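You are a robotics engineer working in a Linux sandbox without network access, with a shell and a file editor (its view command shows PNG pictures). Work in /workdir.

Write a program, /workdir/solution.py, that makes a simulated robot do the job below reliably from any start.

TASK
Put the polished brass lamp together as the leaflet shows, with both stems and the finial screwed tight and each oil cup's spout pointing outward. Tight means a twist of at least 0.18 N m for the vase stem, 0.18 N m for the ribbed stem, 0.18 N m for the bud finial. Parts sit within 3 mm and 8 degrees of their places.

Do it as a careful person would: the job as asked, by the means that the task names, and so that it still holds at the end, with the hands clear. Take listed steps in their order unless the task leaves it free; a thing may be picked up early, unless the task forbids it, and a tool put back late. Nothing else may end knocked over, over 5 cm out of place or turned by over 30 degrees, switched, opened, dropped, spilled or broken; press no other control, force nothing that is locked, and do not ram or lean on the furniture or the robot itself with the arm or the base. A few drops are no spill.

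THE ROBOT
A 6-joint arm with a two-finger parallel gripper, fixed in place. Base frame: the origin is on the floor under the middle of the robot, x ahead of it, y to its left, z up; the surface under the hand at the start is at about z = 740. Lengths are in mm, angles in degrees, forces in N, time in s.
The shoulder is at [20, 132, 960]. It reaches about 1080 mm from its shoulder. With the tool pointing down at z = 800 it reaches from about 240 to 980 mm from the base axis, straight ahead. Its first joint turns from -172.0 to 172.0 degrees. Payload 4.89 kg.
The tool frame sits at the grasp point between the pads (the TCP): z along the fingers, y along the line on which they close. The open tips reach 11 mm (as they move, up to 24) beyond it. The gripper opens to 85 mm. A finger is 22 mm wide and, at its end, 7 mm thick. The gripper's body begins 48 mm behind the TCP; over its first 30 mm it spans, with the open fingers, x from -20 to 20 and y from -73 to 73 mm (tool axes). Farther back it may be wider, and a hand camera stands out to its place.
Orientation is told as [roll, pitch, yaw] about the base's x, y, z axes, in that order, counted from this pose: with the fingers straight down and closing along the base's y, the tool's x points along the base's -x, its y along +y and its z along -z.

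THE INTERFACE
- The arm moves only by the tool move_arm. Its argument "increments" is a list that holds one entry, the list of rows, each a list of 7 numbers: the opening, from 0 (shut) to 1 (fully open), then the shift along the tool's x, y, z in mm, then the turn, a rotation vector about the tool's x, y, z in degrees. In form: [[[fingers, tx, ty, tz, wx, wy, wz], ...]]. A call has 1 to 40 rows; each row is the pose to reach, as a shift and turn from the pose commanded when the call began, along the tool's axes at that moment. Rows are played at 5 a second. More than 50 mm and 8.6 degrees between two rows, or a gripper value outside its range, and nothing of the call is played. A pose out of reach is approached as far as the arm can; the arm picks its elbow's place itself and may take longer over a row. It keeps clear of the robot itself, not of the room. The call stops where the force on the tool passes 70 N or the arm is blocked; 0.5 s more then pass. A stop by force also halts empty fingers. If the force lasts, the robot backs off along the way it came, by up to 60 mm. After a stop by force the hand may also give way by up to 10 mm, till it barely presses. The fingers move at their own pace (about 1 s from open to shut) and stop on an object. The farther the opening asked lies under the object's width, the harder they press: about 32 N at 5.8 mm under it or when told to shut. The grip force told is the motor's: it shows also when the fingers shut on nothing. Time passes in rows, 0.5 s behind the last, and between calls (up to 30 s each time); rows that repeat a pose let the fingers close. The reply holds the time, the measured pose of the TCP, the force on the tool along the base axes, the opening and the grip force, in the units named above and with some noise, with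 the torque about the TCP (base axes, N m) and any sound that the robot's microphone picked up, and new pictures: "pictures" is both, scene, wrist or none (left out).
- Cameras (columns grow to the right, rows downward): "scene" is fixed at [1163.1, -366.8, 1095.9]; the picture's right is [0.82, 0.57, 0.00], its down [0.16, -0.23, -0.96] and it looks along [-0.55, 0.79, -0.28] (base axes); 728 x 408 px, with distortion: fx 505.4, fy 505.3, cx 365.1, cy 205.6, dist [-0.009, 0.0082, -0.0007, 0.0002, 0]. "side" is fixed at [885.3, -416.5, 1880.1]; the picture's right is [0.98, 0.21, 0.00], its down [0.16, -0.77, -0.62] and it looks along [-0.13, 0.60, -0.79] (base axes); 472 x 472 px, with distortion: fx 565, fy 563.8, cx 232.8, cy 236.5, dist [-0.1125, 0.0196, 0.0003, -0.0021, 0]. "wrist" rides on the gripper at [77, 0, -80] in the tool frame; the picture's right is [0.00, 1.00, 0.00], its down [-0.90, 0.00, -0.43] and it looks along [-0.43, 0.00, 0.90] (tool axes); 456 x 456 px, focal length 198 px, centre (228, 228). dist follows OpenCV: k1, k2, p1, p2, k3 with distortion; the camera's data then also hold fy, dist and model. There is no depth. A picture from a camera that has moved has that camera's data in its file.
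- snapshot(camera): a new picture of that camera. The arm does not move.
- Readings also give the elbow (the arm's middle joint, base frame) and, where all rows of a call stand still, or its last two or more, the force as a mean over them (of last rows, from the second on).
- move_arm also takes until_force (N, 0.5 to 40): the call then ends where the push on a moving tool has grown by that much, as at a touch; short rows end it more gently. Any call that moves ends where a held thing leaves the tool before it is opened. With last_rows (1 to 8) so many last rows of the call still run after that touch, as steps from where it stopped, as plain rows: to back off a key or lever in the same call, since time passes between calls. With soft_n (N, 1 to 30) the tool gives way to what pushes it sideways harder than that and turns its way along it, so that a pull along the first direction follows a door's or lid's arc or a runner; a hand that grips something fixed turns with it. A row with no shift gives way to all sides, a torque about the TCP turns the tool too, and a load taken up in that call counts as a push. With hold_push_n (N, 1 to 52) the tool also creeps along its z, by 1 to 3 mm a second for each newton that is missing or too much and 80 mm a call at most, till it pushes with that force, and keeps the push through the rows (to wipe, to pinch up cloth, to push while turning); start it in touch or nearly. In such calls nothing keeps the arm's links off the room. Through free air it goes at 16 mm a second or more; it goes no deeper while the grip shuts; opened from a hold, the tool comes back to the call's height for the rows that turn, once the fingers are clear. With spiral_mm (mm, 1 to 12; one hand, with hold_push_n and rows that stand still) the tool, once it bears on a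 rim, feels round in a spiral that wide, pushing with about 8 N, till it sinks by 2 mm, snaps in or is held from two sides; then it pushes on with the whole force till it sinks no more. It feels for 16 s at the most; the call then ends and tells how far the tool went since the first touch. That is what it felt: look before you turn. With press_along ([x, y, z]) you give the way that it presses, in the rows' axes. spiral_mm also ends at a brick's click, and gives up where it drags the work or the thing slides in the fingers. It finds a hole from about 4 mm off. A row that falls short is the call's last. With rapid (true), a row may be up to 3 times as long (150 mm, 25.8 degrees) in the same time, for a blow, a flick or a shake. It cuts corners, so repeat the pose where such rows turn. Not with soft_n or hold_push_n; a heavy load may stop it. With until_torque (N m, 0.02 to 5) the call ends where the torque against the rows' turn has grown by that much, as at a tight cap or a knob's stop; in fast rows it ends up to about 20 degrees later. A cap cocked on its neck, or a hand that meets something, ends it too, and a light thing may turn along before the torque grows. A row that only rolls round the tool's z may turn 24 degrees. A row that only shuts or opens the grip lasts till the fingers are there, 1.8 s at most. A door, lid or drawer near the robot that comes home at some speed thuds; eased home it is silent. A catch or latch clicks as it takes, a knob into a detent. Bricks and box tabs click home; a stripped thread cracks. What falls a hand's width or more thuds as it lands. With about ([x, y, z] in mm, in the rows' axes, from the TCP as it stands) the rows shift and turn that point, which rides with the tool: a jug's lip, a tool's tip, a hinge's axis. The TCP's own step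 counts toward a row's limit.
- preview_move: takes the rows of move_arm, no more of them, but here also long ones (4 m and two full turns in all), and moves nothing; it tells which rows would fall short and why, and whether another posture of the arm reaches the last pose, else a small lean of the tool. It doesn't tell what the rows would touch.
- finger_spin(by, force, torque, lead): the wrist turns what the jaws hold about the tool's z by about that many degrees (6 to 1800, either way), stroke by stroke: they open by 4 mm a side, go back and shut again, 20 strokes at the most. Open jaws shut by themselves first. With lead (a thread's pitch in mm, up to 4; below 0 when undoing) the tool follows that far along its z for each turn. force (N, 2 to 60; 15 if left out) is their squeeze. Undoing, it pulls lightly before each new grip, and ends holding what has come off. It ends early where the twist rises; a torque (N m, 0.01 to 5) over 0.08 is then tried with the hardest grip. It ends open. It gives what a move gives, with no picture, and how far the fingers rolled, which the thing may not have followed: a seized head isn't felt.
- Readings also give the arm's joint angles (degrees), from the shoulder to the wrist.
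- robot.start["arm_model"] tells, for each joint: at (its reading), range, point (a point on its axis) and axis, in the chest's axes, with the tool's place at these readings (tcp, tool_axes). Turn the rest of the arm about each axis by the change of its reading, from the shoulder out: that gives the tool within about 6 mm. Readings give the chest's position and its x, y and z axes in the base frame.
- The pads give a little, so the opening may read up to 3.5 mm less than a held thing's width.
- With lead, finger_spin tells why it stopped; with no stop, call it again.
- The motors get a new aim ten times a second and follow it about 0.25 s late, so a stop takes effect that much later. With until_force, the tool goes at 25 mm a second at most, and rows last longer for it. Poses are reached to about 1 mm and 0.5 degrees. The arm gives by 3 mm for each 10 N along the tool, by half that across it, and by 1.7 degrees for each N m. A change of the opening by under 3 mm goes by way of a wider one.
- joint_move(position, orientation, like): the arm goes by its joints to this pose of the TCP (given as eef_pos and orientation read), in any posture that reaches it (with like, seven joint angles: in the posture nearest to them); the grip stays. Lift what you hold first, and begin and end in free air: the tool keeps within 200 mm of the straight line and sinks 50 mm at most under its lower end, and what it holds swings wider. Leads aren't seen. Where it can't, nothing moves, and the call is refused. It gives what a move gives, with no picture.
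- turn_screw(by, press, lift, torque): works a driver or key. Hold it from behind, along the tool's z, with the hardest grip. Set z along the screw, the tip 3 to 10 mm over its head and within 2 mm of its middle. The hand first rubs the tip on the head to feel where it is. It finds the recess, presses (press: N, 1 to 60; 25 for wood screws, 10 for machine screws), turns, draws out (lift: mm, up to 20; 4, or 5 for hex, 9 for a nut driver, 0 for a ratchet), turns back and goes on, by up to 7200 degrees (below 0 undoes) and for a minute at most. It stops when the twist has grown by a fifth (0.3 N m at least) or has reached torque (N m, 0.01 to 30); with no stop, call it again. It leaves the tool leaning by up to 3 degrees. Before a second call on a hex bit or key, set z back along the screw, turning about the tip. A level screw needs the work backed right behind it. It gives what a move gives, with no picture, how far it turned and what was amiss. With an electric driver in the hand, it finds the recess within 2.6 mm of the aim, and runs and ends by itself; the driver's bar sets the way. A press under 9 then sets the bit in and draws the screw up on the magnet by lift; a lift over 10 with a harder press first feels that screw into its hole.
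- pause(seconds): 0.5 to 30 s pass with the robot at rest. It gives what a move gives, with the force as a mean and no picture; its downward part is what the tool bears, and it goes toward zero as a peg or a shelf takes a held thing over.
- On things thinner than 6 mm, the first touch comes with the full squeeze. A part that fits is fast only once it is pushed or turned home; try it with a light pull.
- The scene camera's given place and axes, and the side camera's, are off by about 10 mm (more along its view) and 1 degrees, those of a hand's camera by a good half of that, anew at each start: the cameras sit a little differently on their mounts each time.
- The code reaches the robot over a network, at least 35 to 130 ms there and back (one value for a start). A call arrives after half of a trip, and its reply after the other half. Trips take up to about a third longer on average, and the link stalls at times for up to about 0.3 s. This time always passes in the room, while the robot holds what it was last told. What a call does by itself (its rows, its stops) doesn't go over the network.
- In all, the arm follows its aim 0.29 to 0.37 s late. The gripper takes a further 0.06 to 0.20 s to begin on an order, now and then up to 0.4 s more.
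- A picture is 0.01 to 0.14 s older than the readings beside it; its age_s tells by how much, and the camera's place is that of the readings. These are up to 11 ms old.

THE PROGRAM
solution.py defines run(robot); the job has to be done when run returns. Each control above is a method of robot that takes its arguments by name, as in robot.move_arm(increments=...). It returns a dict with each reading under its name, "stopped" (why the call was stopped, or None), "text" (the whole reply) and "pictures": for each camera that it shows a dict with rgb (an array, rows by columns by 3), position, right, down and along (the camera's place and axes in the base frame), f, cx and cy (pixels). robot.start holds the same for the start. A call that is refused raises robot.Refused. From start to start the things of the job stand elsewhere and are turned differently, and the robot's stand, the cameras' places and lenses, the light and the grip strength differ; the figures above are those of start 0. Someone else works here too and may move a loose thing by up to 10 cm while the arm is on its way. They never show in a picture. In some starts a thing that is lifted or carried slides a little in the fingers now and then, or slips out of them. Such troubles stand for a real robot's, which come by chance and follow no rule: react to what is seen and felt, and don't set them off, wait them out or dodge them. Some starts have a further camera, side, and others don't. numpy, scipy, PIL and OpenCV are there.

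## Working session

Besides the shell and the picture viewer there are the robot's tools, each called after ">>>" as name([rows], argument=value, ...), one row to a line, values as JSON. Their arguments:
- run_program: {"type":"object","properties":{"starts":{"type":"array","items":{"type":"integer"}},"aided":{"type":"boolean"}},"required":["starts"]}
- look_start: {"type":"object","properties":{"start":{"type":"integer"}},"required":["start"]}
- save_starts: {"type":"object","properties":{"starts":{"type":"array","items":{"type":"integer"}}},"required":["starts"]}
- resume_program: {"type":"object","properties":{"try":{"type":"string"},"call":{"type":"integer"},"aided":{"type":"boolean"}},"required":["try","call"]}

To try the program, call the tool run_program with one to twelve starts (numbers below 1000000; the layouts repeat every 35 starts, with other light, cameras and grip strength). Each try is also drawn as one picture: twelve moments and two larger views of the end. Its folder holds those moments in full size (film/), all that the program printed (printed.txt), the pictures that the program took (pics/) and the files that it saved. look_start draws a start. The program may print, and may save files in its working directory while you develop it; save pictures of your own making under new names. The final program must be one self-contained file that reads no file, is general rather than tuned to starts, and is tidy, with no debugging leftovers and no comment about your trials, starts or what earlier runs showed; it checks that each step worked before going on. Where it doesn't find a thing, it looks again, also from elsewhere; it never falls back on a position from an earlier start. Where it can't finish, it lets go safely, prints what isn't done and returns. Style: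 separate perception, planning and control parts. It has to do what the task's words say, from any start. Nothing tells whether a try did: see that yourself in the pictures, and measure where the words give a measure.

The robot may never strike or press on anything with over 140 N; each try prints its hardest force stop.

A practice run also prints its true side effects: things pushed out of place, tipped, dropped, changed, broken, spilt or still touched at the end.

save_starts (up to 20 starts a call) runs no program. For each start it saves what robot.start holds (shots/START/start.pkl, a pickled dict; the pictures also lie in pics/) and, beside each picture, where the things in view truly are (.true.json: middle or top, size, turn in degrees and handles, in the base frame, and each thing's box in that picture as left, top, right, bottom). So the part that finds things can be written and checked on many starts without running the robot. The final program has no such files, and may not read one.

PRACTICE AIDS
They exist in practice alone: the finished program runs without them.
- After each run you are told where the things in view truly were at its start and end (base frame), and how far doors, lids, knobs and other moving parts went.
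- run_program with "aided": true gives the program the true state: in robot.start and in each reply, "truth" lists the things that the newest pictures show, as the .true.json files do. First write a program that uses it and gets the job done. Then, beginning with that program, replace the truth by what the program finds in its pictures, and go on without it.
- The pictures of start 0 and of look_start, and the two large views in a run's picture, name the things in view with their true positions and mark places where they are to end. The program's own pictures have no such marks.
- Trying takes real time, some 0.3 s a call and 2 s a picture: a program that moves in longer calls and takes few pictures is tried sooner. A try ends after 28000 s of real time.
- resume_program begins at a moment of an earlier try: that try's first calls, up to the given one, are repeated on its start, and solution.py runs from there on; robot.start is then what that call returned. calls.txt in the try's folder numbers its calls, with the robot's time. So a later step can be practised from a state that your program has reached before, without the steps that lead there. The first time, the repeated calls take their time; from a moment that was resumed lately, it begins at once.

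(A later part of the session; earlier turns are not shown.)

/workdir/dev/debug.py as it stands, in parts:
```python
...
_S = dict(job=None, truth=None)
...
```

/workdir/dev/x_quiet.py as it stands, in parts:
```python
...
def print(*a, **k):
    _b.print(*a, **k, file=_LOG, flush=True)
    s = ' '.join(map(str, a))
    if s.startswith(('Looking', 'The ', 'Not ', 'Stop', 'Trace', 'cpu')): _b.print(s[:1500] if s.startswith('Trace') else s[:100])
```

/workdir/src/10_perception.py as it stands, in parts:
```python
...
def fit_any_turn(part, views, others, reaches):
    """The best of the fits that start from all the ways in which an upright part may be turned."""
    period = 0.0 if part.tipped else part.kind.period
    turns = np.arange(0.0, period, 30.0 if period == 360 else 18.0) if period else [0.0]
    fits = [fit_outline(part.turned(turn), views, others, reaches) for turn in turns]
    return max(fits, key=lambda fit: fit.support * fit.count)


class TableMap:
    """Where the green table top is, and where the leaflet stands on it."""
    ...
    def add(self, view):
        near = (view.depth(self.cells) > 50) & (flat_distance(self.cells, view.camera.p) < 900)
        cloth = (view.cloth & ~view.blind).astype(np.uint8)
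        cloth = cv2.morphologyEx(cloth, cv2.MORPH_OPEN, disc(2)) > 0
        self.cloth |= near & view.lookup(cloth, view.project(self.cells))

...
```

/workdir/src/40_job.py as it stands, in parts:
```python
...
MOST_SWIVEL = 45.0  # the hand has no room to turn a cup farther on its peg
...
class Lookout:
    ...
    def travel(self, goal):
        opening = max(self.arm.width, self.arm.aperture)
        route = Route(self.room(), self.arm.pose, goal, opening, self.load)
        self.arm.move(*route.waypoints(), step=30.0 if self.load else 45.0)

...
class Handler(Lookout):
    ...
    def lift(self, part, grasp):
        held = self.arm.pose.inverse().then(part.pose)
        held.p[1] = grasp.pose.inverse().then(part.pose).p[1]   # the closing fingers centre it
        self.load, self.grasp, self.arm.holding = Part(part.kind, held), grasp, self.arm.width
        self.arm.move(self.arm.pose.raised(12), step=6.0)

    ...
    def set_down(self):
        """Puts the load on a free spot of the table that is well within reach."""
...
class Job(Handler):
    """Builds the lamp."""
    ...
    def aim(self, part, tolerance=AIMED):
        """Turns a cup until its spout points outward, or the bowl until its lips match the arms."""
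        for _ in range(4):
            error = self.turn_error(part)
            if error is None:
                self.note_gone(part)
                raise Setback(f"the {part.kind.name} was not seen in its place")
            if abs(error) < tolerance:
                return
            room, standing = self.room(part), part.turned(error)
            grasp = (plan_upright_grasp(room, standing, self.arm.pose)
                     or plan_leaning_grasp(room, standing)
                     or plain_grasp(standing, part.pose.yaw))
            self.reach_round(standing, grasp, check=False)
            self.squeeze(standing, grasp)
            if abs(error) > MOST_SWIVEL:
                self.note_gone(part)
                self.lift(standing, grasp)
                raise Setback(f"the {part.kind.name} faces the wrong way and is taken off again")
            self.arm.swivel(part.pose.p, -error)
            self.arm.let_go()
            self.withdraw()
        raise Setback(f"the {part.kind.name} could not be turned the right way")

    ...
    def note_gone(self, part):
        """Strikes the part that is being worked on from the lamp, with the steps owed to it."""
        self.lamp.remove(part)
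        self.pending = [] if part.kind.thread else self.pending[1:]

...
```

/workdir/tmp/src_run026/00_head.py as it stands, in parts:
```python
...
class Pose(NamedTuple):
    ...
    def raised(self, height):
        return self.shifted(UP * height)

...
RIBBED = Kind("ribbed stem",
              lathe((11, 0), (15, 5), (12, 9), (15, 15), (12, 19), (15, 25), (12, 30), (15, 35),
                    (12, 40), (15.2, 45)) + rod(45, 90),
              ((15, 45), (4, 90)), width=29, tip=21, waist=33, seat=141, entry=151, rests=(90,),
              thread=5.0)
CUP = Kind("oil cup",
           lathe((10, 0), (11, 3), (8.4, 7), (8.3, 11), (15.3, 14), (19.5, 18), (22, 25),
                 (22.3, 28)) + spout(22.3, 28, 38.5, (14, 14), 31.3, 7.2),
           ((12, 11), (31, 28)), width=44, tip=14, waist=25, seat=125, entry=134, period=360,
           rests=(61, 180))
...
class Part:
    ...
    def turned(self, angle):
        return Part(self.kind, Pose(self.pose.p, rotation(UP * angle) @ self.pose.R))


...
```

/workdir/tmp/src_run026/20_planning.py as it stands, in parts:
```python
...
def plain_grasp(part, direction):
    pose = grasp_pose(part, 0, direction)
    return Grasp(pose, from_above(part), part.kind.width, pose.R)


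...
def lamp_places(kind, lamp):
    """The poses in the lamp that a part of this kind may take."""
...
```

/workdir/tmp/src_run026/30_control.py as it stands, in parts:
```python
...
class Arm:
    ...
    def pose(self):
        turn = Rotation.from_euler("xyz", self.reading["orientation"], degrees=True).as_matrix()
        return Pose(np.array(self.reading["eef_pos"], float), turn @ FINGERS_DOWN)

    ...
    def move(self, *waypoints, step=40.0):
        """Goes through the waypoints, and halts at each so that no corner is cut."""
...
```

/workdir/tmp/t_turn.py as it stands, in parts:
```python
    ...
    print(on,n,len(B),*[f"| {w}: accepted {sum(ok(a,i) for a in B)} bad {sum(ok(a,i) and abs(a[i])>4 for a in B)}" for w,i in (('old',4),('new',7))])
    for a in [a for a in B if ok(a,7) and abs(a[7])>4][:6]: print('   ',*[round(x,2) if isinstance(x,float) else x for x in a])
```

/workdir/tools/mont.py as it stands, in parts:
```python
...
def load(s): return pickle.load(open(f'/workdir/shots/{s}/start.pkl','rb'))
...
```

```bash
cd /workdir && python - <<'EOF'
def sub(p,old,new):
    s=open(p).read(); assert s.count(old)==1,(old,s.count(old)); open(p,'w').write(s.replace(old,new))
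P,J='src/10_perception.py','src/40_job.py'
sub(P,'''    """The best of the fits that start from all the ways in which an upright part may be turned."""
''','''    """The best of the fits from all turns of an upright part; in a near tie, its own turn wins."""
''')
sub(P,'''    return max(fits, key=lambda fit: fit.support * fit.count)


class TableMap''','''    scores = np.array([fit.support * fit.count / (fit.count + 10) for fit in fits])
    return fits[0] if scores[0] > scores.max() - 0.04 else fits[np.argmax(scores)]


class TableMap''')
sub(J,'''            room, standing = self.room(part), part.turned(error)
''','''            inward = abs(error) > MOST_SWIVEL
            room, standing = self.room(part), part.turned(0 if inward else error)
''')
sub(J,'''            if abs(error) > MOST_SWIVEL:
                self.note_gone(part)
                self.lift(standing, grasp)
''','''            if inward:
                self.note_gone(part)
                self.lift(part.turned(180), grasp)
''')
EOF
sed -i 's/for a in \[a for a in B if ok(a,7) and abs(a\[7\])>4\]\[:6\]/for a in [a for a in B if ok(a,7) and abs(a[7])>3 and not (a[0]=="033_start16" and abs(a[4])>90)][:8]/' tmp/t_turn.py; python tmp/t_turn.py
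cat > dev/x_faults.py <<'EOF'

# faults on purpose: one cup is located back to front; the ribbed stem is let go beside its rod
_F = set()
_loc = Job.locate
def _bad_locate(job, part):
    _loc(job, part)
    n = sum(p.kind is CUP for p in job.lamp)
    if part.kind is CUP and _tb.extract_stack()[-2].name == 'add_to_lamp' and n in (int(job.lamp[0].pose.p[0]) % 4, 4) and n not in _F:
        _F.add(n); print('Looking TEST cup backward', n); part.pose = part.turned(180).pose
Job.locate = _bad_locate
_ins2 = Job.insert
def _bad_insert(job):
    k = job.load.kind
    if k is not RIBBED or k in _F: return _ins2(job)
    _F.add(k); print('Looking TEST stem dropped')
    job.set_down()
    p = job.loose.pop()
    place = lamp_places(k, job.lamp)[0]
    job.travel(plain_grasp(Part(k, place.raised(30)), job.arm.pose.yaw).pose)
    job.arm.move(job.arm.pose.raised(-25))
    return place
Job.insert = _bad_insert
def _dev_setup():
    global MOST_SETBACKS
    MOST_SETBACKS = 7
    _S['trace'] = True
EOF
./build.sh dev dev/x_faults.py dev/x_quiet.py && echo built; awk 'length>100' src/*.py
```

```text
False oil cup 121 | old: accepted 121 bad 3 | new: accepted 121 bad 0
False lipped bowl 26 | old: accepted 26 bad 0 | new: accepted 26 bad 0
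False five-armed ring 18 | old: accepted 18 bad 0 | new: accepted 18 bad 0
True oil cup 253 | old: accepted 173 bad 23 | new: accepted 211 bad 39
True lipped bowl 90 | old: accepted 81 bad 0 | new: accepted 82 bad 0
built
```

>>> run_program(starts=[16,7,27,13], aided=true)

```text
start 16: the program ran to its end; ended at 1614 s after 552 calls; force stops 0; side effects: none; picture: runs/034_start16/film.png
truly, at the start (base frame, mm): lamp foot middle [524.0, 574.0, 779.0], turned 2.0 degrees; drip plate middle [246.0, 551.0, 751.0], turned 151.0 degrees; large bead middle [75.0, 670.0, 747.0], turned 8.0 degrees; five-armed ring middle [361.0, 771.0, 751.0], turned 47.0 degrees; oil cup middle [466.0, 280.0, 754.0], turned 173.0 degrees; oil cup middle [574.0, 365.0, 754.0], turned 173.0 degrees; oil cup middle [595.0, 258.0, 754.0], turned 105.0 degrees; oil cup middle [470.0, 168.0, 754.0], turned 62.0 degrees; oil cup middle [747.0, 449.0, 754.0], turned -177.0 degrees; lipped bowl middle [361.0, 429.0, 752.0], turned 93.0 degrees; small bead middle [727.0, 240.0, 746.0], turned 104.0 degrees; vase stem middle [90.0, 757.0, 781.0], turned 37.0 degrees; ribbed stem middle [273.0, 865.0, 785.0], turned 154.0 degrees; bud finial middle [879.0, 255.0, 761.0], turned 34.0 degrees
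truly, at the end (base frame, mm): lamp foot middle [523.0, 574.0, 779.0], turned 1.0 degrees; drip plate middle [523.0, 574.0, 783.0], turned 132.0 degrees; large bead middle [523.0, 575.0, 801.0], turned -17.0 degrees; five-armed ring middle [526.0, 569.0, 870.0], turned 26.0 degrees; oil cup middle [472.0, 526.0, 879.0], turned -47.0 degrees; oil cup middle [536.0, 644.0, 879.0], turned 169.0 degrees; oil cup middle [553.0, 511.0, 879.0], turned 23.0 degrees; oil cup middle [593.0, 584.0, 879.0], turned 102.0 degrees; oil cup middle [461.0, 608.0, 879.0], turned -119.0 degrees; lipped bowl middle [523.0, 575.0, 938.0], turned 99.0 degrees; small bead middle [524.0, 575.0, 956.0], turned 144.0 degrees; vase stem middle [523.0, 574.0, 850.0], turned -24.0 degrees; ribbed stem middle [523.0, 574.0, 926.0], turned 93.0 degrees; bud finial middle [523.0, 574.0, 983.0], turned 31.0 degrees
Looking again: the large bead is not under the hand
The vase stem is screwed down to 0.50 N m.
Looking TEST stem dropped
Looking again: the ribbed stem has come off its rod
The ribbed stem is screwed down to 0.50 N m.
Looking TEST cup backward 3
Looking again: the oil cup faces the wrong way and is taken off again
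Looking TEST cup backward 4
Looking again: the oil cup faces the wrong way and is taken off again
Looking again: the part has slipped in the fingers, or out of them
The bud finial is screwed down to 0.45 N m.
The lamp is together.
cpu 91 sim 1614.4 setbacks 0

start 7: the program ran to its end; ended at 521 s after 226 calls; force stops 0; side effects: none; picture: runs/034_start7/film.png
truly, at the start (base frame, mm): lamp foot middle [582.0, -281.0, 779.0], turned 141.0 degrees; drip plate middle [548.0, -57.0, 751.0], turned -103.0 degrees; large bead middle [730.0, 94.0, 747.0], turned 0.0 degrees; five-armed ring middle [766.0, -72.0, 751.0], turned -80.0 degrees; oil cup middle [597.0, -579.0, 754.0], turned -31.0 degrees; oil cup middle [565.0, -453.0, 754.0], turned 21.0 degrees; oil cup middle [726.0, -507.0, 754.0], turned 7.0 degrees; oil cup middle [532.0, -677.0, 754.0], turned 62.0 degrees; oil cup middle [854.0, -577.0, 754.0], turned 155.0 degrees; lipped bowl middle [758.0, -334.0, 752.0], turned 137.0 degrees; small bead middle [862.0, -684.0, 746.0], turned 18.0 degrees; vase stem middle [502.0, 83.0, 781.0], turned 84.0 degrees; ribbed stem middle [882.0, 187.0, 785.0], turned -34.0 degrees; bud finial middle [748.0, -435.0, 761.0], turned 60.0 degrees
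truly, at the end (base frame, mm): lamp foot middle [582.0, -281.0, 779.0], turned 141.0 degrees; drip plate middle [548.0, -57.0, 751.0], turned -103.0 degrees; large bead middle [730.0, 94.0, 747.0], turned 0.0 degrees; five-armed ring middle [766.0, -72.0, 751.0], turned -80.0 degrees; oil cup middle [597.0, -579.0, 754.0], turned -31.0 degrees; oil cup middle [565.0, -453.0, 754.0], turned 21.0 degrees; oil cup middle [726.0, -507.0, 754.0], turned 7.0 degrees; oil cup middle [532.0, -677.0, 754.0], turned 62.0 degrees; oil cup middle [478.0, -546.0, 754.0], turned 138.0 degrees; lipped bowl middle [758.0, -334.0, 752.0], turned 137.0 degrees; small bead middle [871.0, -779.0, 746.0], turned 37.0 degrees; vase stem middle [502.0, 83.0, 781.0], turned 84.0 degrees; ribbed stem middle [882.0, 187.0, 785.0], turned -34.0 degrees; bud finial middle [748.0, -435.0, 761.0], turned 60.0 degrees
Looking again: the small bead is not under the hand
Looking again: the small bead cannot be reached
Looking again: the small bead cannot be reached
Looking again: the small bead cannot be reached
Looking again: the small bead cannot be reached
Looking again: the small bead cannot be reached
Looking again: the small bead cannot be reached
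Not put on: drip plate, large bead, vase stem, five-armed ring, ribbed stem, oil cup, oil cup, oil c
cpu 130 sim 521.0 setbacks 7

start 27: the program ran to its end; ended at 1501 s after 544 calls; force stops 0; side effects: none; picture: runs/034_start27/film.png
truly, at the start (base frame, mm): lamp foot middle [605.0, 500.0, 779.0], turned 43.0 degrees; drip plate middle [331.0, 454.0, 751.0], turned 132.0 degrees; large bead middle [229.0, 838.0, 747.0], turned 127.0 degrees; five-armed ring middle [490.0, 680.0, 751.0], turned 82.0 degrees; oil cup middle [681.0, 403.0, 754.0], turned -40.0 degrees; oil cup middle [470.0, 275.0, 754.0], turned 49.0 degrees; oil cup middle [847.0, 183.0, 754.0], turned -30.0 degrees; oil cup middle [470.0, 397.0, 754.0], turned -86.0 degrees; oil cup middle [602.0, 171.0, 754.0], turned -171.0 degrees; lipped bowl middle [807.0, 372.0, 752.0], turned -92.0 degrees; small bead middle [932.0, 156.0, 746.0], turned -125.0 degrees; vase stem middle [428.0, 889.0, 781.0], turned 91.0 degrees; ribbed stem middle [694.0, 637.0, 785.0], turned 94.0 degrees; bud finial middle [888.0, 452.0, 761.0], turned -140.0 degrees
truly, at the end (base frame, mm): lamp foot middle [605.0, 499.0, 779.0], turned 42.0 degrees; drip plate middle [606.0, 499.0, 783.0], turned 125.0 degrees; large bead middle [605.0, 499.0, 801.0], turned 86.0 degrees; five-armed ring middle [612.0, 498.0, 870.0], turned 83.0 degrees; oil cup middle [619.0, 429.0, 879.0], turned 11.0 degrees; oil cup middle [675.0, 490.0, 879.0], turned 83.0 degrees; oil cup middle [635.0, 563.0, 879.0], turned 155.0 degrees; oil cup middle [544.0, 465.0, 879.0], turned -61.0 degrees; oil cup middle [554.0, 547.0, 879.0], turned -133.0 degrees; lipped bowl middle [605.0, 500.0,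 938.0], turned -56.0 degrees; small bead middle [606.0, 499.0, 956.0], turned -95.0 degrees; vase stem middle [605.0, 499.0, 850.0], turned 35.0 degrees; ribbed stem middle [605.0, 499.0, 926.0], turned 49.0 degrees; bud finial middle [605.0, 499.0, 983.0], turned -159.0 degrees
Looking again: the bud finial is not under the hand
The vase stem is screwed down to 0.50 N m.
Looking TEST stem dropped
Looking again: the ribbed stem has come off its rod
The ribbed stem is screwed down to 0.50 N m.
Looking TEST cup backward 1
Looking again: the oil cup faces the wrong way and is taken off again
Looking TEST cup backward 4
Looking again: the oil cup faces the wrong way and is taken off again
The bud finial is screwed down to 0.50 N m.
The lamp is together.
cpu 92 sim 1500.9 setbacks 0

start 13: the program ran to its end; ended at 1650 s after 605 calls; force stops 0; side effects: none; picture: runs/034_start13/film.png
truly, at the start (base frame, mm): lamp foot middle [643.0, 507.0, 779.0], turned -66.0 degrees; drip plate middle [364.0, 546.0, 751.0], turned -37.0 degrees; large bead middle [423.0, 844.0, 747.0], turned 142.0 degrees; five-armed ring middle [492.0, 672.0, 751.0], turned -51.0 degrees; oil cup middle [482.0, 466.0, 754.0], turned 137.0 degrees; oil cup middle [778.0, 305.0, 754.0], turned -105.0 degrees; oil cup middle [924.0, 316.0, 754.0], turned 107.0 degrees; oil cup middle [804.0, 384.0, 754.0], turned -129.0 degrees; oil cup middle [1009.0, 223.0, 754.0], turned 68.0 degrees; lipped bowl middle [611.0, 271.0, 752.0], turned 165.0 degrees; small bead middle [840.0, 206.0, 746.0], turned 159.0 degrees; vase stem middle [227.0, 775.0, 781.0], turned 140.0 degrees; ribbed stem middle [235.0, 661.0, 785.0], turned -18.0 degrees; bud finial middle [850.0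, 480.0, 761.0], turned -18.0 degrees
truly, at the end (base frame, mm): lamp foot middle [642.0, 506.0, 779.0], turned -68.0 degrees; drip plate middle [642.0, 506.0, 783.0], turned -58.0 degrees; large bead middle [643.0, 507.0, 801.0], turned 111.0 degrees; five-armed ring middle [637.0, 504.0, 870.0], turned -63.0 degrees; oil cup middle [653.0, 437.0, 879.0], turned 9.0 degrees; oil cup middle [581.0, 475.0, 879.0], turned -63.0 degrees; oil cup middle [675.0, 570.0, 879.0], turned 153.0 degrees; oil cup middle [593.0, 557.0, 879.0], turned -135.0 degrees; oil cup middle [712.0, 495.0, 879.0], turned 81.0 degrees; lipped bowl middle [643.0, 507.0, 938.0], turned 156.0 degrees; small bead middle [643.0, 507.0, 956.0], turned -172.0 degrees; vase stem middle [642.0, 506.0, 850.0], turned 72.0 degrees; ribbed stem middle [642.0, 506.0, 926.0], turned -46.0 degrees; bud finial middle [642.0, 506.0, 983.0], turned -29.0 degrees
Looking again: the part has slipped in the fingers, or out of them
The vase stem is screwed down to 0.50 N m.
Looking TEST stem dropped
Looking again: the ribbed stem has come off its rod
Looking again: the ribbed stem did not come to its seat
The ribbed stem is screwed down to 0.50 N m.
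Looking again: the part has slipped in the fingers, or out of them
Looking TEST cup backward 2
Looking again: the oil cup faces the wrong way and is taken off again
Looking TEST cup backward 4
Looking again: the oil cup faces the wrong way and is taken off again
The bud finial is screwed down to 0.50 N m.
The lamp is together.
cpu 91 sim 1649.8 setbacks 0
```

```bash
cd /workdir; ls; cat build.sh; wc -l src/*; ls runs | tail -20
```

```text
build.sh
dev
pics
runs
shots
solution.py
src
start0
tmp
tools
#!/bin/bash
# build.sh [dev [extra file]]
cd /workdir
python - "$@" <<'PY'
import sys,glob
s='\n\n\n'.join(open(f).read().strip('\n') for f in sorted(glob.glob('src/*.py')))+'\n'
if len(sys.argv)>1:
    s+=open('dev/debug.py').read()
    for f in sys.argv[2:]: s+=open(f).read()
open('solution.py','w').write(s)
compile(s,'solution.py','exec')
PY
  304 src/00_head.py
  394 src/10_perception.py
  560 src/20_planning.py
  116 src/30_control.py
  591 src/40_job.py
 1965 total
029_start129
029_start130
029_start131
029_start132
029_start133
029_start134
030_start130
030_start132
031_start132
032_start0
033_start1
033_start11
033_start16
033_start25
033_start3
033_start4
034_start13
034_start16
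034_start27
034_start7
```

```bash
cd /workdir; cat src/00_head* src/20_planning*
```

```text
"""Puts the brass lamp together as its leaflet shows.

Order of the leaflet: foot, drip plate, large bead, vase stem, five-armed ring, ribbed stem,
five oil cups, lipped bowl, small bead, bud finial.

The file has five parts: shapes, perception, planning, control, and the job itself.
Lengths are in mm, angles in degrees, forces in N and torques in N m.
"""
import re
from dataclasses import dataclass
from functools import cached_property, partial
from typing import NamedTuple

import cv2
import numpy as np
from scipy import ndimage, sparse
from scipy.sparse.csgraph import dijkstra
from scipy.spatial import cKDTree
from scipy.spatial.transform import Rotation

TABLE = 740.0
UP = np.array([0.0, 0.0, 1.0])


class Setback(Exception):
    """A step did not work; the job looks again and repeats it."""


# ======================================================================================
# Shapes
# ======================================================================================

def wrap(angle, period=360.0):
    return (angle + period / 2) % period - period / 2


def heading(angle):
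    angle = np.radians(angle)
    return np.stack([np.cos(angle), np.sin(angle), np.zeros_like(angle)], -1)


def inclined(direction, angle):
    """Unit vectors that lean from straight up by angle, toward the bearing direction."""
    angle = np.radians(angle)[..., None]
    return heading(direction) * np.sin(angle) + UP * np.cos(angle)


def bearing(vector):
    return np.degrees(np.arctan2(vector[..., 1], vector[..., 0]))


def rotation(vector):
    return Rotation.from_rotvec(vector, degrees=True).as_matrix()


def unit(vector):
    return vector / np.linalg.norm(vector, axis=-1, keepdims=True)


def flat_distance(a, b):
    return np.hypot(a[..., 0] - b[..., 0], a[..., 1] - b[..., 1])


def combinations(*choices):
    """Every combination of the choices, as one flat array for each."""
    return [grid.ravel() for grid in np.meshgrid(*choices, indexing="ij")]


class Pose(NamedTuple):
    """A place p and axes R (columns) in the base frame; both may be stacks of many."""
    p: np.ndarray
    R: np.ndarray

    @staticmethod
    def upright(place, yaw=0.0, height=0.0):
        return Pose(np.array([place[0], place[1], TABLE + height]), rotation(UP * yaw))

    @property
    def yaw(self):
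        return bearing(self.R[..., 0])

    @property
    def tilt(self):
        return np.degrees(np.arccos(np.clip(self.R[..., 2, 2], -1, 1)))

    def apply(self, points):
        return self.p[..., None, :] + points @ np.swapaxes(self.R, -1, -2)

    def then(self, other):
        return Pose(self.p + (self.R @ other.p[..., None])[..., 0], self.R @ other.R)

    def inverse(self):
        return Pose(-self.p @ self.R, self.R.T)

    def shifted(self, shift):
        return Pose(self.p + shift, self.R)

    def raised(self, height):
        return self.shifted(UP * height)

    def at(self, index):
        return Pose(self.p[index], self.R[index])


def stacked(poses):
    return Pose(np.array([pose.p for pose in poses]), np.array([pose.R for pose in poses]))


def circle(radius, z, x=0.0):
    count = 96 if radius > 45 else 40 if radius > 5 else 20
    return heading(np.arange(count) * 360.0 / count) * radius + [x, 0.0, z]


def lathe(*profile, x=0.0):
    """The convex pieces of a turned body with this (radius, height) profile."""
    return [np.r_[circle(*low, x), circle(*high, x)] for low, high in zip(profile, profile[1:])]


def rod(bottom, top):
    return lathe((3.35, bottom), (3.35, top - 0.6), (2.8, top))


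def spout(rim, height, half_angle, root, tip, tip_radius):
    """A lip drawn out of a bowl's rim along +x; root is (radius, height) of its lowest point."""
    edge = np.r_[heading(np.array([-half_angle, half_angle])) * rim,
                 heading(np.linspace(-55, 55, 9)) * tip_radius + [tip - tip_radius, 0, 0]]
    return [np.r_[edge + UP * height, edge + UP * (height - 1), [[root[0], 0, root[1]]]]]


def five_times(pieces):
    return [piece @ rotation(UP * 72.0 * k).T for k in range(5) for piece in pieces]


def slab(*sections):
    """A convex piece through level rectangles, each given as (x0, x1, y0, y1, z)."""
    return [np.array([(x, y, z) for x0, x1, y0, y1, z in sections
                      for x in (x0, x1) for y in (y0, y1)], float)]


@dataclass(frozen=True, eq=False)
class Kind:
    """A kind of part. Its frame has the origin in the middle of its underside, z up."""
    name: str
    pieces: list        # convex point sets whose union is the part
    steps: tuple        # (radius, top) of a stack of cylinders that encloses it
    width: float        # its width between the pads
    tip: float          # the height of the fingertips in a grasp
    waist: float        # the height at which the pads bear on it
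    seat: float = 0.0   # the height of its underside in the finished lamp
    entry: float = 0.0  # the height of the rod's or peg's top that it is lowered onto
    period: float = 0.0  # the turn after which it looks the same; 0 for a round part
    rests: tuple = ()   # the tilts in which it may come to lie after a fall
    thread: float = 0.0  # the length by which it is screwed down

    @property
    def radius(self):
        return max(radius for radius, _ in self.steps)

    @property
    def height(self):
        return self.steps[-1][1]

    @cached_property
    def points(self):
        return np.concatenate(self.pieces)

    def cylinders(self, pose):
        """Upright cylinders (x, y, radius, bottom, top) that enclose it, for each of the poses."""
        radii, tops = np.array(self.steps, float).T
        half = np.diff(tops, prepend=0.0) / 2
        x, y, z = np.moveaxis(pose.apply(UP * (tops - half)[:, None]), -1, 0)
        lean = np.radians(pose.tilt)[..., None]
        rise = half * np.abs(np.cos(lean)) + radii * np.sin(lean)
        return np.stack([x, y, np.minimum(radii + half * np.sin(lean), np.hypot(radii, half)),
                         z - rise, z + rise], -1)


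PEG_CIRCLE = 66.0   # the radius at which the ring's pegs stand
CUP_FOOT = 22.0     # the width of a cup's foot
BOWL_TURN = 4.0     # of the bowl's lips from the ring's arms
PITCH = 1.25        # of the threads

FOOT = Kind("lamp foot",
            lathe((72, 0), (72, 5.3), (65, 8), (63.6, 12), (50, 18), (30, 24), (22, 28), (24, 30),
                  (24, 32)) + rod(32, 79),
            ((72, 12), (62, 20), (44, 26), (24, 32), (4, 79)), width=7, tip=35, waist=45)
PLATE = Kind("drip plate", lathe((40, 0), (75.2, 9.2)) + lathe((15, 0), (15, 21), (14, 22)),
             ((76, 10), (15, 22)), width=29.5, tip=7, waist=15, seat=32, entry=79)
LARGE_BEAD = Kind("large bead",
                  lathe((11, 0), (18.5, 2.5), (21.7, 5.3), (22.1, 7.5), (21.7, 9.7), (18.5, 12.8),
                        (11, 15)),
                  ((22, 15),), width=43, tip=2, waist=7.5, seat=54, entry=79, rests=(90,))
VASE = Kind("vase stem",
            lathe((11.5, 0), (17.5, 6), (18, 12), (17.3, 17), (9.7, 36), (9.9, 42.3), (15.7, 46),
                  (16, 50)) + rod(50, 82),
            ((18, 50), (4, 82)), width=36, tip=11.2, waist=12, seat=69, entry=79, rests=(93,),
            thread=5.0)
RING = Kind("five-armed ring",
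            lathe((13.5, 0), (13.5, 22)) + five_times(
                slab((8, 9, -5.2, 5.2, 0), (8, 9, -5.2, 5.2, 6), (60, 61, -2.6, 2.6, 0),
                     (60, 61, -2.6, 2.6, 6))
                + lathe((11.2, 0), (11.2, 6), x=PEG_CIRCLE)
                + lathe((3.4, 6), (3.4, 15), x=PEG_CIRCLE)),
            ((78, 15), (14, 22)), width=27, tip=8.5, waist=15, seat=119, entry=151, period=72)
RIBBED = Kind("ribbed stem",
              lathe((11, 0), (15, 5), (12, 9), (15, 15), (12, 19), (15, 25), (12, 30), (15, 35),
                    (12, 40), (15.2, 45)) + rod(45, 90),
              ((15, 45), (4, 90)), width=29, tip=21, waist=33, seat=141, entry=151, rests=(90,),
              thread=5.0)
CUP = Kind("oil cup",
           lathe((10, 0), (11, 3), (8.4, 7), (8.3, 11), (15.3, 14), (19.5, 18), (22, 25),
                 (22.3, 28)) + spout(22.3, 28, 38.5, (14, 14), 31.3, 7.2),
           ((12, 11), (31, 28)), width=44, tip=14, waist=25, seat=125, entry=134, period=360,
           rests=(61, 180))
BOWL = Kind("lipped bowl",
            lathe((22, 0), (32, 5), (40, 12), (40, 13.3)) + lathe((11, 0), (11, 24))
            + five_times(spout(40, 13.3, 11, (30, 6), 44.8, 2.7)),
            ((45, 14), (11, 24)), width=22, tip=9, waist=17, seat=186, entry=231, period=72)
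SMALL_BEAD = Kind("small bead",
                  lathe((8.5, 0), (13.3, 1.8), (15.6, 4.3), (15.9, 6), (15.6, 7.7), (13.3, 10.2),
                        (8.5, 12)),
                  ((16, 12),), width=31, tip=1.8, waist=6, seat=210, entry=231, rests=(90,))
FINIAL = Kind("bud finial",
              lathe((9, 0), (9, 3), (12.8, 9.5), (14.5, 16), (13.5, 21), (8.8, 29), (3.5, 37),
                    (1.2, 43.5)),
              ((15, 28), (9, 44)), width=28, tip=5, waist=16, seat=222, entry=231,
              rests=(72, 97, 119), thread=7.5)

ORDER = (FOOT, PLATE, LARGE_BEAD, VASE, RING, RIBBED, *[CUP] * 5, BOWL, SMALL_BEAD, FINIAL)


@dataclass(eq=False)
class Part:
    kind: Kind
    pose: Pose

    @staticmethod
    def resting(kind, place, axes):
        """The part on the table with these axes, its waist over place."""
        x, y, _ = place - axes[:, 2] * kind.waist
        return Part(kind, Pose(np.array([x, y, TABLE - (kind.points @ axes[2]).min()]), axes))

    @property
    def tipped(self):
        return self.pose.tilt > 25

    def pieces(self):
        return [self.pose.apply(piece) for piece in self.kind.pieces]

    def middle(self):
        return self.pose.p + self.pose.R[:, 2] * self.kind.waist

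    def distance_to(self, other):
        return flat_distance(self.middle(), other.middle())

    def turned(self, angle):
        return Part(self.kind, Pose(self.pose.p, rotation(UP * angle) @ self.pose.R))


def joined(parts):
    """The parts of the lamp as one part, in the frame of the first."""
    base = parts[0].pose
    pieces = [base.inverse().apply(piece) for part in parts for piece in part.pieces()]
    points = np.concatenate(pieces)
    steps = ((np.hypot(*points[:, :2].T).max(), points[:, 2].max()),)
    period = 72 if any(part.kind is RING for part in parts) else 0
    return Part(Kind("lamp", pieces, steps, FOOT.width, FOOT.tip, FOOT.waist, period=period), base)


class Leaflet(NamedTuple):
    """The leaning board: the middle of its lower edge, with x toward its back."""
    pose: Pose
    HALF_WIDTH, HEIGHT, LEAN = 218.0, 268.0, 30.0

    def corners(self, margin):
        side, back = self.HALF_WIDTH + margin, self.HEIGHT * np.tan(np.radians(self.LEAN))
        return self.pose.apply(np.array([(x, y, z) for y in (-side, side) for x, z in (
            (-margin / 2, 0), (back + 60, 0), (back, self.HEIGHT + margin))]))

    def distance(self, points):
        back, side, up = np.moveaxis((points - self.pose.p) @ self.pose.R, -1, 0)
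        lean = np.radians(self.LEAN)
        return np.maximum.reduce([up * np.sin(lean) - back * np.cos(lean),
                                  np.abs(side) - self.HALF_WIDTH, up - self.HEIGHT])


OPEN = 85.0


def tip_reach(opening):
    """How far the fingertips stand out beyond the TCP; they swing on links 57 mm long."""
    return np.sqrt(57.15 ** 2 - (opening / 2 - 4.93) ** 2) - 32.45


def hand_pieces(opening):
    """The convex pieces of the gripper that its camera sees, in the tool frame."""
    gap, tip = opening / 2, tip_reach(opening)
    knuckle = (-14, 14, gap - 1, gap + 26, tip - 38)
    finger = (slab((-11.5, 11.5, gap, gap + 9, tip), knuckle)
              + slab(knuckle, (-20, 20, 5, 76, -48)))
    return (finger + [piece * [1, -1, 1] for piece in finger]
            + slab((-20, 20, -76, 76, -48), (-20, 30, -76, 76, -78)))


# ======================================================================================
# Planning
# ======================================================================================

SHOULDER = np.array([60.0, 0.0, 960.0])
UPPER_ARM, FOREARM, SIDE_STEP, WRIST, TOOL = 425.0, 392.0, 134.0, 100.0, 242.0
ROLL_LIMIT = 168.0
LEAST_BEND = 14.0       # of the elbow, to keep off the stretched arm
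LAMP_SPANS = 445.0, 830.0   # how near to and far from the first joint the lamp can be built
JAW_ROOM = 13.0         # how much wider than a part the fingers open
HOVER = 14.0            # the gap kept over what is approached


# ---- the arm ----

def arm_axes(place, axis):
    """The wrist point from the shoulder, the arm plane's normal, and the fifth joint's axis."""
    wrist = place - TOOL * axis - SHOULDER
    span = np.maximum(np.linalg.norm(wrist[..., :2], axis=-1), SIDE_STEP)
    normal = heading(bearing(wrist) - np.degrees(np.arcsin(SIDE_STEP / span)) + 90)
    return wrist, normal, unit(np.cross(axis, normal))


def tool_pose(place, axis, roll):
    """The pose with the fingers along axis and the last joint at roll."""
    inward = -arm_axes(place, axis)[2]
    roll = np.radians(roll)[..., None]
    x = inward * np.cos(roll) + np.cross(axis, inward) * np.sin(roll)
    return Pose(place, np.stack([x, np.cross(axis, x), np.broadcast_to(axis, x.shape)], -1))


def overhead(angle, span, roll):
    """The hand high over the table, at this bearing and distance from the shoulder."""
    return tool_pose(SHOULDER + heading(angle) * span + UP * 150, -UP, np.array(roll))


def roll_of(pose):
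    x, axis = pose.R[..., 0], pose.R[..., 2]
    inward = -arm_axes(pose.p, axis)[2]
    return np.degrees(np.arctan2((x * np.cross(axis, inward)).sum(-1), (x * inward).sum(-1)))


class Posture(NamedTuple):
    balls: np.ndarray   # centres of balls that enclose the arm's links
    bend: np.ndarray    # of the elbow
    ahead: np.ndarray   # how far the elbow is ahead of the shoulder


def posture(pose):
    wrist, normal, outward = arm_axes(pose.p, pose.R[..., 2])
    knee = wrist - WRIST * outward
    end = knee - SIDE_STEP * normal
    span = np.linalg.norm(end, axis=-1, keepdims=True)
    cosine = (span ** 2 - UPPER_ARM ** 2 - FOREARM ** 2) / (2 * UPPER_ARM * FOREARM)
    along = np.minimum((span ** 2 + UPPER_ARM ** 2 - FOREARM ** 2) / (2 * span), UPPER_ARM)
    elbow = (end * along + np.cross(end, normal) * np.sqrt(UPPER_ARM ** 2 - along ** 2)) / span
    balls = [wrist, (wrist + knee) / 2, knee, (knee + end) / 2]
    balls += [end + (elbow - end) * share for share in np.linspace(0, 1, 8)]
    bend = np.degrees(np.arccos(np.clip(cosine[..., 0], -1, 1)))
    return Posture(np.stack(balls, -2) + SHOULDER, bend, (elbow * np.cross(normal, UP)).sum(-1))


def reachable(pose, slack=0.0):
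    """Whether the arm gets there without stretching, folding up, or leaning back on its stand."""
    _, bend, ahead = posture(pose)
    stand = np.interp(bearing(pose.p - SHOULDER), (45, 60, 95, 120), (-150, -95, -95, -35))
    return ((bend > LEAST_BEND - slack) & (bend < 150 + slack) & (ahead > stand - 2 * slack)
< truncated lines 372-569 >
..., 12))
        narrowing = max(min(gaps[0], 5) - gaps[:end + 1].min() - 4, 0)
        score = 0.1 * min(gaps[end], tips[end], 12) - narrowing
        if best is None or score > best[0] + 0.01:
            best = score, poses.at(end) if end else None
    return best[1]


def plan_view(room, hand, lens, target, radius, distance, slant=0.0, roll=None, side=None):
    """A pose from which the hand camera sees the disc about target, unhidden by the fingers.

    lens is a view taken with the hand open. distance and slant (from the vertical) are wishes,
    as are the last joint's roll and the bearing, seen from the target, of the camera's side.
    """
    outward = bearing(target - SHOULDER)
    mounted = lens.hand.inverse().then(lens.camera)
    wanted_roll = roll_of(hand) if roll is None else roll
    wanted_side = outward + 180 if side is None else side
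    stretch, lean, around, tilt, rolls = combinations(
        (1, 1.25, 1.55, 1.9), slant + np.array([0, 10, 22, 36]),
        wanted_side + np.arange(0, 360, 45), (0, 22, 45),
        np.r_[np.clip(wanted_roll, -160, 160), np.arange(-160, 161, 40)])
    cost = (45 * (stretch - 1) + 1.2 * (lean - slant) + 0.25 * tilt
            + (0.04 if roll is None else 0.4) * np.abs(rolls - wanted_roll)
            + (0.01 if side is None else 0.3) * np.abs(wrap(around - wanted_side)))
    eye = target + (distance * stretch)[:, None] * inclined(around, lean)
    axis = inclined(outward, 180 - tilt)
    poses = tool_pose(eye, axis, rolls)
    poses = tool_pose(eye - poses.R @ mounted.p, axis, rolls)
    cameras = poses.then(mounted)
    rim = target + heading(np.arange(0, 360, 30)) * (radius + 6)
    local = (rim - cameras.p[:, None]) @ cameras.R
    pixels = local[..., :2] / np.maximum(local[..., 2:], 1) * lens.focal + lens.centre
    usable = (lens.lookup(~lens.blind, pixels, 8).all(1) & reachable(poses)
              & (tip_height(poses, OPEN) > 25))
    order = np.flatnonzero(usable)[np.argsort(cost[usable], kind="stable")]
    for batch in np.array_split(order, len(order) // 100 + 1):
        for opening in (OPEN, 30.0):
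            batch = batch[room.clearance(poses.at(batch), opening) > 12] if len(batch) else batch
        if len(batch):
            return poses.at(batch[0])
    raise Setback("no free pose to look from")


# ---- grasps ----

class Grasp(NamedTuple):
    pose: Pose
    approach: np.ndarray    # from the grasp to where the fingers are clear of the part
    width: float
    setting: np.ndarray     # the hand's axes to set the part down, but for any turn about z
    gap: float = 0.0


def leaning(tilt, direction):
    """The hand's axes with the tool's x toward direction, and the fingers leaning that way."""
    axis, x = inclined(direction, 180 - tilt), inclined(direction, 90 - tilt)
    return np.stack([x, np.cross(axis, x), axis], -1)


def grasp_pose(part, tilt, direction):
    """The hand on an upright part, with its waist in the middle of the pads' width.

    The pads' lowest corner is at the kind's tip height.
    """
    kind, axes = part.kind, leaning(tilt, direction)
    sine, cosine = np.sin(np.radians(tilt)), np.cos(np.radians(tilt))
    tip = min(kind.tip, kind.waist - 9) if tilt and kind.waist > 10 else kind.tip
    rise = kind.waist - tip
    behind = -rise * sine / cosine
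    ahead = min(rise * cosine / max(sine, 1e-6), 22 / cosine + behind)
    corner = part.pose.p + UP * tip - heading(direction) * (behind + ahead) / 2
    return Pose(corner + 11 * axes[..., 0] - axes[..., 2] * tip_reach(kind.width), axes)


def from_above(part):
    """The shift of the hand from a grasp to over the part."""
    top = part.pose.apply(part.kind.points)[:, 2].max()
    return UP * (top - part.middle()[2] + part.kind.waist - part.kind.tip + HOVER)


def plain_grasp(part, direction):
    pose = grasp_pose(part, 0, direction)
    return Grasp(pose, from_above(part), part.kind.width, pose.R)


def rate_grasps(room, poses, approach, width):
    """The gap that each grasp keeps on its way in; negative where it can't be made."""
    gap = np.minimum.reduce([room.clearance(poses.shifted(approach * share), width + JAW_ROOM)
                             for share in (0, 0.33, 0.67, 1)])
    return np.where(reachable(poses) & reachable(poses.shifted(approach).raised(25), 3), gap, -1.0)


def best_grasp(room, part, poses, widths, settings, costs, sideways=True):
    """The best of these grasps, coming from above or else along the fingers; or None."""
    widths = np.broadcast_to(widths, costs.shape)
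    approaches = [np.broadcast_to(from_above(part), poses.p.shape),
                  -poses.R[..., 2] * (part.kind.radius + 2 * HOVER + 10)][:1 + sideways]
    gaps = np.array([rate_grasps(room, poses, approach, widths.max()) for approach in approaches])
    scores = np.minimum(gaps, 14) - costs + 0.1 * np.minimum(posture(poses).bend, 30)
    scores[1:] -= 3
    way, k = np.unravel_index(np.argmax(np.where(gaps > 3.5, scores, -1e3)), gaps.shape)
    if gaps[way, k] <= 3.5:
        return None
    return Grasp(poses.at(k), approaches[way][k], widths[k], settings[k], gaps[way, k])


def plan_upright_grasp(room, part, hand, places=()):
    """A grasp from straight above, if possible one that lets the part get to a place; or None."""
    if part.tipped:
        return None
    if part.kind is CUP:
        turns = np.arange(-24.0, 24.1, 4.0)
        poses = grasp_pose(part, 0, part.pose.yaw + turns)
        seated = [reachable(place.then(part.pose.inverse()).then(poses), -2) for place in places]
        costs = 0.3 * np.abs(turns) - 50 * np.any(seated, axis=0)
    else:
        poses = grasp_pose(part, 0, np.arange(0.0, 360.0, 10.0))
        costs = 0.01 * np.abs(roll_of(poses) - roll_of(hand)) + 0.02 * np.abs(roll_of(poses))
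    return best_grasp(room, part, poses, part.kind.width, poses.R, costs, sideways=False)


def plan_leaning_grasp(room, part):
    """A grasp good enough to set an upright part down elsewhere; or None."""
    directions = np.arange(0.0, 360.0, 4.0)
    tilts = [tilt for tilt in (0, 20, 28, 34, 39, 44, 49, 54, 62, 70)
             if part.kind.height < 50 or not 0 < tilt < 34]
    poses = Pose(*map(np.concatenate, zip(*(grasp_pose(part, tilt, directions) for tilt in tilts))))
    tilts, directions = combinations(tilts, directions)
    costs = 0.12 * tilts
    if part.kind is CUP:
        costs += 0.5 * np.maximum(np.abs(wrap(directions - part.pose.yaw, 180)) - 35, 0)
    return best_grasp(room, part, poses, part.kind.width, poses.R, costs)


def pinching(point, axes, depth, aside, width):
    """The hand with the point that deep between its pads, and that far off their middle."""
    reach = depth - tip_reach(np.minimum(width, OPEN))
    return Pose(point + axes[..., 0] * aside[..., None] + axes[..., 2] * reach[..., None], axes)


def awkwardness(tilt):
    return 0.15 * np.maximum(np.abs(tilt - 18) - 35, 0)


def plan_righting_grasp(room, part, must_right=False):
    """A grasp across a part that lies on its side; or None.

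    The hand then swings about the line on which the fingers close, until the part is upright.
    Where there is no room for that, the part is only taken elsewhere.
    """
    kind = part.kind
    side, skew, tilt, depth, aside = combinations(
        (0, 180), (0, -25, 25, -50, 50), np.arange(-40, 76, 5), (5, 9), (-4, 0, 4))
    direction = bearing(part.pose.R[:, 2]) + side + skew
    axes = leaning(tilt, direction)
    across = (part.pose.apply(kind.points[::3]) - part.middle()) @ axes[..., 1].T
    widths = np.where((kind is CUP) | (skew != 0), np.ptp(across, axis=0), kind.width)
    centre = (across.max(0) + across.min(0)) / 2 * (skew == 0)
    poses = pinching(part.middle() + axes[..., 1] * centre[:, None], axes, depth, aside, widths)
    swung = tilt + np.where(side, -part.pose.tilt, part.pose.tilt)
    final = np.clip(swung, -33, 68)
    standing = pinching(UP * (TABLE + kind.waist), leaning(final, direction), depth, aside, widths)
    fall = np.maximum(1.5 - tip_height(standing, widths), 0)
    rights = (skew == 0) & (np.abs(final - swung) < 13) & (fall < (7 if kind.height < 20 else 1))
    outcome = np.where(rights, fall + awkwardness(final) + np.abs(final - swung),
                       40 + 0.3 * np.abs(skew))
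    costs = outcome + awkwardness(tilt) + 0.4 * np.abs(aside) + 0.5 * (9 - depth)
    usable = ((tip_height(poses, widths) > 1.5) & (widths < OPEN - JAW_ROOM) & reachable(poses)
              & (rights | (not must_right)))
    settings = leaning(np.where(rights, final, tilt), direction)
    for group in (usable & (skew == 0), usable & (skew != 0)):
        grasp = group.any() and best_grasp(room, part, poses.at(group), widths[group],
                                           settings[group], costs[group])
        if grasp:
            return grasp
    return None


def plan_turning_grasp(room, part, must_right=False):
    """A grasp on the foot of a cup that lies on its rim, to swing it onto its side; or None."""
    turn, tilt = combinations(np.arange(0.0, 360.0, 10.0), np.arange(-25, 56, 5))
    direction = part.pose.yaw + turn
    poses = pinching(part.pose.p - UP * 2, leaning(tilt, direction), np.array(6.5), np.array(0.0),
                     CUP_FOOT)
    poses = poses.raised(np.maximum(CUP.height - 13 - tip_height(poses, CUP_FOOT), 0)[:, None])
    final = np.where(tilt < 17, np.minimum(tilt + 95, 66), np.maximum(tilt - 95, -33))
    turns = np.abs(final - tilt) >= 80
    costs = np.where(turns, 0.03 * np.abs(wrap(turn + 180 * (tilt > 17))), 40) + 0.1 * np.abs(tilt)
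    group = turns | (not must_right)
    settings = leaning(np.where(turns, final, tilt), direction)
    return best_grasp(room, part, poses.at(group), CUP_FOOT, settings[group], costs[group])


def plan_any_grasp(room, part, must_right=False):
    if not part.tipped:
        return plan_leaning_grasp(room, part)
    if part.pose.tilt > 150:
        return plan_turning_grasp(room, part, must_right)
    return plan_righting_grasp(room, part, must_right)


# ---- places ----

def lamp_before(kind, site):
    """Stand-ins for the lamp as it will be when a part of this kind is fetched."""
    stage = ORDER.index(kind) + (4 if kind is CUP else 0)
    parts = [Part(other, Pose.upright(site, 0, other.seat))
             for other in ORDER[:stage] if other is not CUP]
    if CUP in ORDER[:stage]:
        parts += [Part(CUP, Pose.upright(site + heading(angle) * PEG_CIRCLE, 0, CUP.seat))
                  for angle in np.arange(0.0, 360.0, 30.0)]
    return parts


def lamp_site(foot):
    """Where the lamp is built: where its foot stands, unless some of it would be out of reach."""
    offset = (foot.pose.p - SHOULDER) * [1, 1, 0]
    span = np.linalg.norm(offset)
    excess = span - np.clip(span, *LAMP_SPANS)
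    return foot.pose.p - unit(offset) * excess if abs(excess) > 5 else foot.pose.p


def is_handy(part, others, site, leaflet, hand):
    """Whether the part can be taken from straight above when its turn comes."""
    later = [other for other in others if ORDER.index(other.kind) >= ORDER.index(part.kind)]
    room = Room(later + lamp_before(part.kind, site), leaflet)
    return (flat_distance(part.pose.p, site) > FOOT.radius + part.kind.radius + 12
            and plan_upright_grasp(room, part, hand) is not None)


def free_spots(table, room, part, loose, site):
    """Spots of the table with room for the part, the near and roomy ones first."""
    size = max(part.kind.radius, 0.6 * part.kind.height)
    spots = table.cells[::5, ::5].reshape(-1, 3)
    span = flat_distance(spots, SHOULDER)
    spots = spots[(span > 400) & (span < 850) & (table.edge_distance(spots) > size + 70)
                  & (table.leaflet.distance(spots) > size + 60)
                  & (flat_distance(spots, site) > size + 170)]
    gaps = np.minimum.reduce([room.distance(spots + UP * 8) - size]
                             + [flat_distance(spots, other.middle()) - 120
                                for other in loose if other.tipped])
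    costs = flat_distance(spots, part.pose.p) + 4 * np.maximum(55 - gaps, 0) + 1e4 * (gaps < 25)
    return spots[np.argsort(costs)[:300]]


def plan_parking(table, load, grasp, hand, loose, lamp):
    """The pose of the hand that sets its load down at the nearest free and handy spot.

    A cup that is held from above is also turned so that the last joint has room both ways.
    """
    kind, held, site = load.kind, hand.then(load.pose), lamp_site(lamp[0])
    room = Room(loose + lamp, table.leaflet)
    unwind = roll_of(hand) if kind is CUP and held.tilt < 5 and hand.tilt > 175 else 0.0
    for spot in free_spots(table, room, Part(kind, held), loose, site):
        swing = bearing(spot - SHOULDER) - bearing(held.p - SHOULDER)
        turns = swing + unwind + np.array([0, -20, 20, -50, 50, -90, 90, -135, 135, 180])
        parts = [Part.resting(kind, spot, rotation(UP * turn) @ grasp.setting @ load.pose.R)
                 for turn in turns]
        poses = stacked([part.pose.then(load.pose.inverse()) for part in parts])
        poses = poses.raised(max(1.5 - tip_height(poses.at(0), grasp.width), 0))
        for k in np.flatnonzero(rate_grasps(room, poses, from_above(parts[0]), grasp.width) > 8):
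            if (plan_any_grasp(room, parts[k], must_right=True) if parts[k].tipped
                    else is_handy(parts[k], loose, site, table.leaflet, poses.at(k))):
                return poses.at(k)
    raise Setback(f"no free spot for the {kind.name}")


def lamp_places(kind, lamp):
    """The poses in the lamp that a part of this kind may take."""
    site, first = lamp[0].pose.p, 0.0
    ring = next((part.pose for part in lamp if part.kind is RING), None)
    if kind is CUP:
        pegs = [Pose.upright(ring.p + heading(yaw) * PEG_CIRCLE, yaw, CUP.seat)
                for yaw in ring.yaw + np.arange(0.0, 360.0, 72.0)]
        pegs = [peg for peg in pegs if all(flat_distance(peg.p, part.pose.p) > 20 for part in lamp)]
        return sorted(pegs, key=lambda peg: -flat_distance(peg.p, SHOULDER))
    if kind is RING:
        first = bearing(arm_axes(site, -UP)[2]) + 180
    elif kind is BOWL:
        first = ring.yaw + BOWL_TURN
    return [Pose.upright(site, first + yaw, kind.seat)
            for yaw in np.arange(0.0, 360.0, kind.period or 10.0)]


def plan_seating(room, load, hand, targets):
    """Of the load's target poses, the one that suits the arm best, and the hand's pose there."""
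    poses = stacked([target.then(load.pose.inverse()) for target in targets])
    over = poses.raised(load.kind.entry - load.kind.seat + HOVER)
    gap = np.where(reachable(poses) & reachable(over, 3),
                   room.clearance(over, load.kind.width + JAW_ROOM), -1)
    rolling = np.abs(roll_of(poses) - roll_of(hand))
    best = np.argmax(np.minimum(gap, 8) - 0.005 * rolling - 1e3 * (gap < 0))
    if gap[best] < 0:
        raise Setback(f"the place of the {load.kind.name} is out of reach")
    return targets[best], poses.at(best)
```

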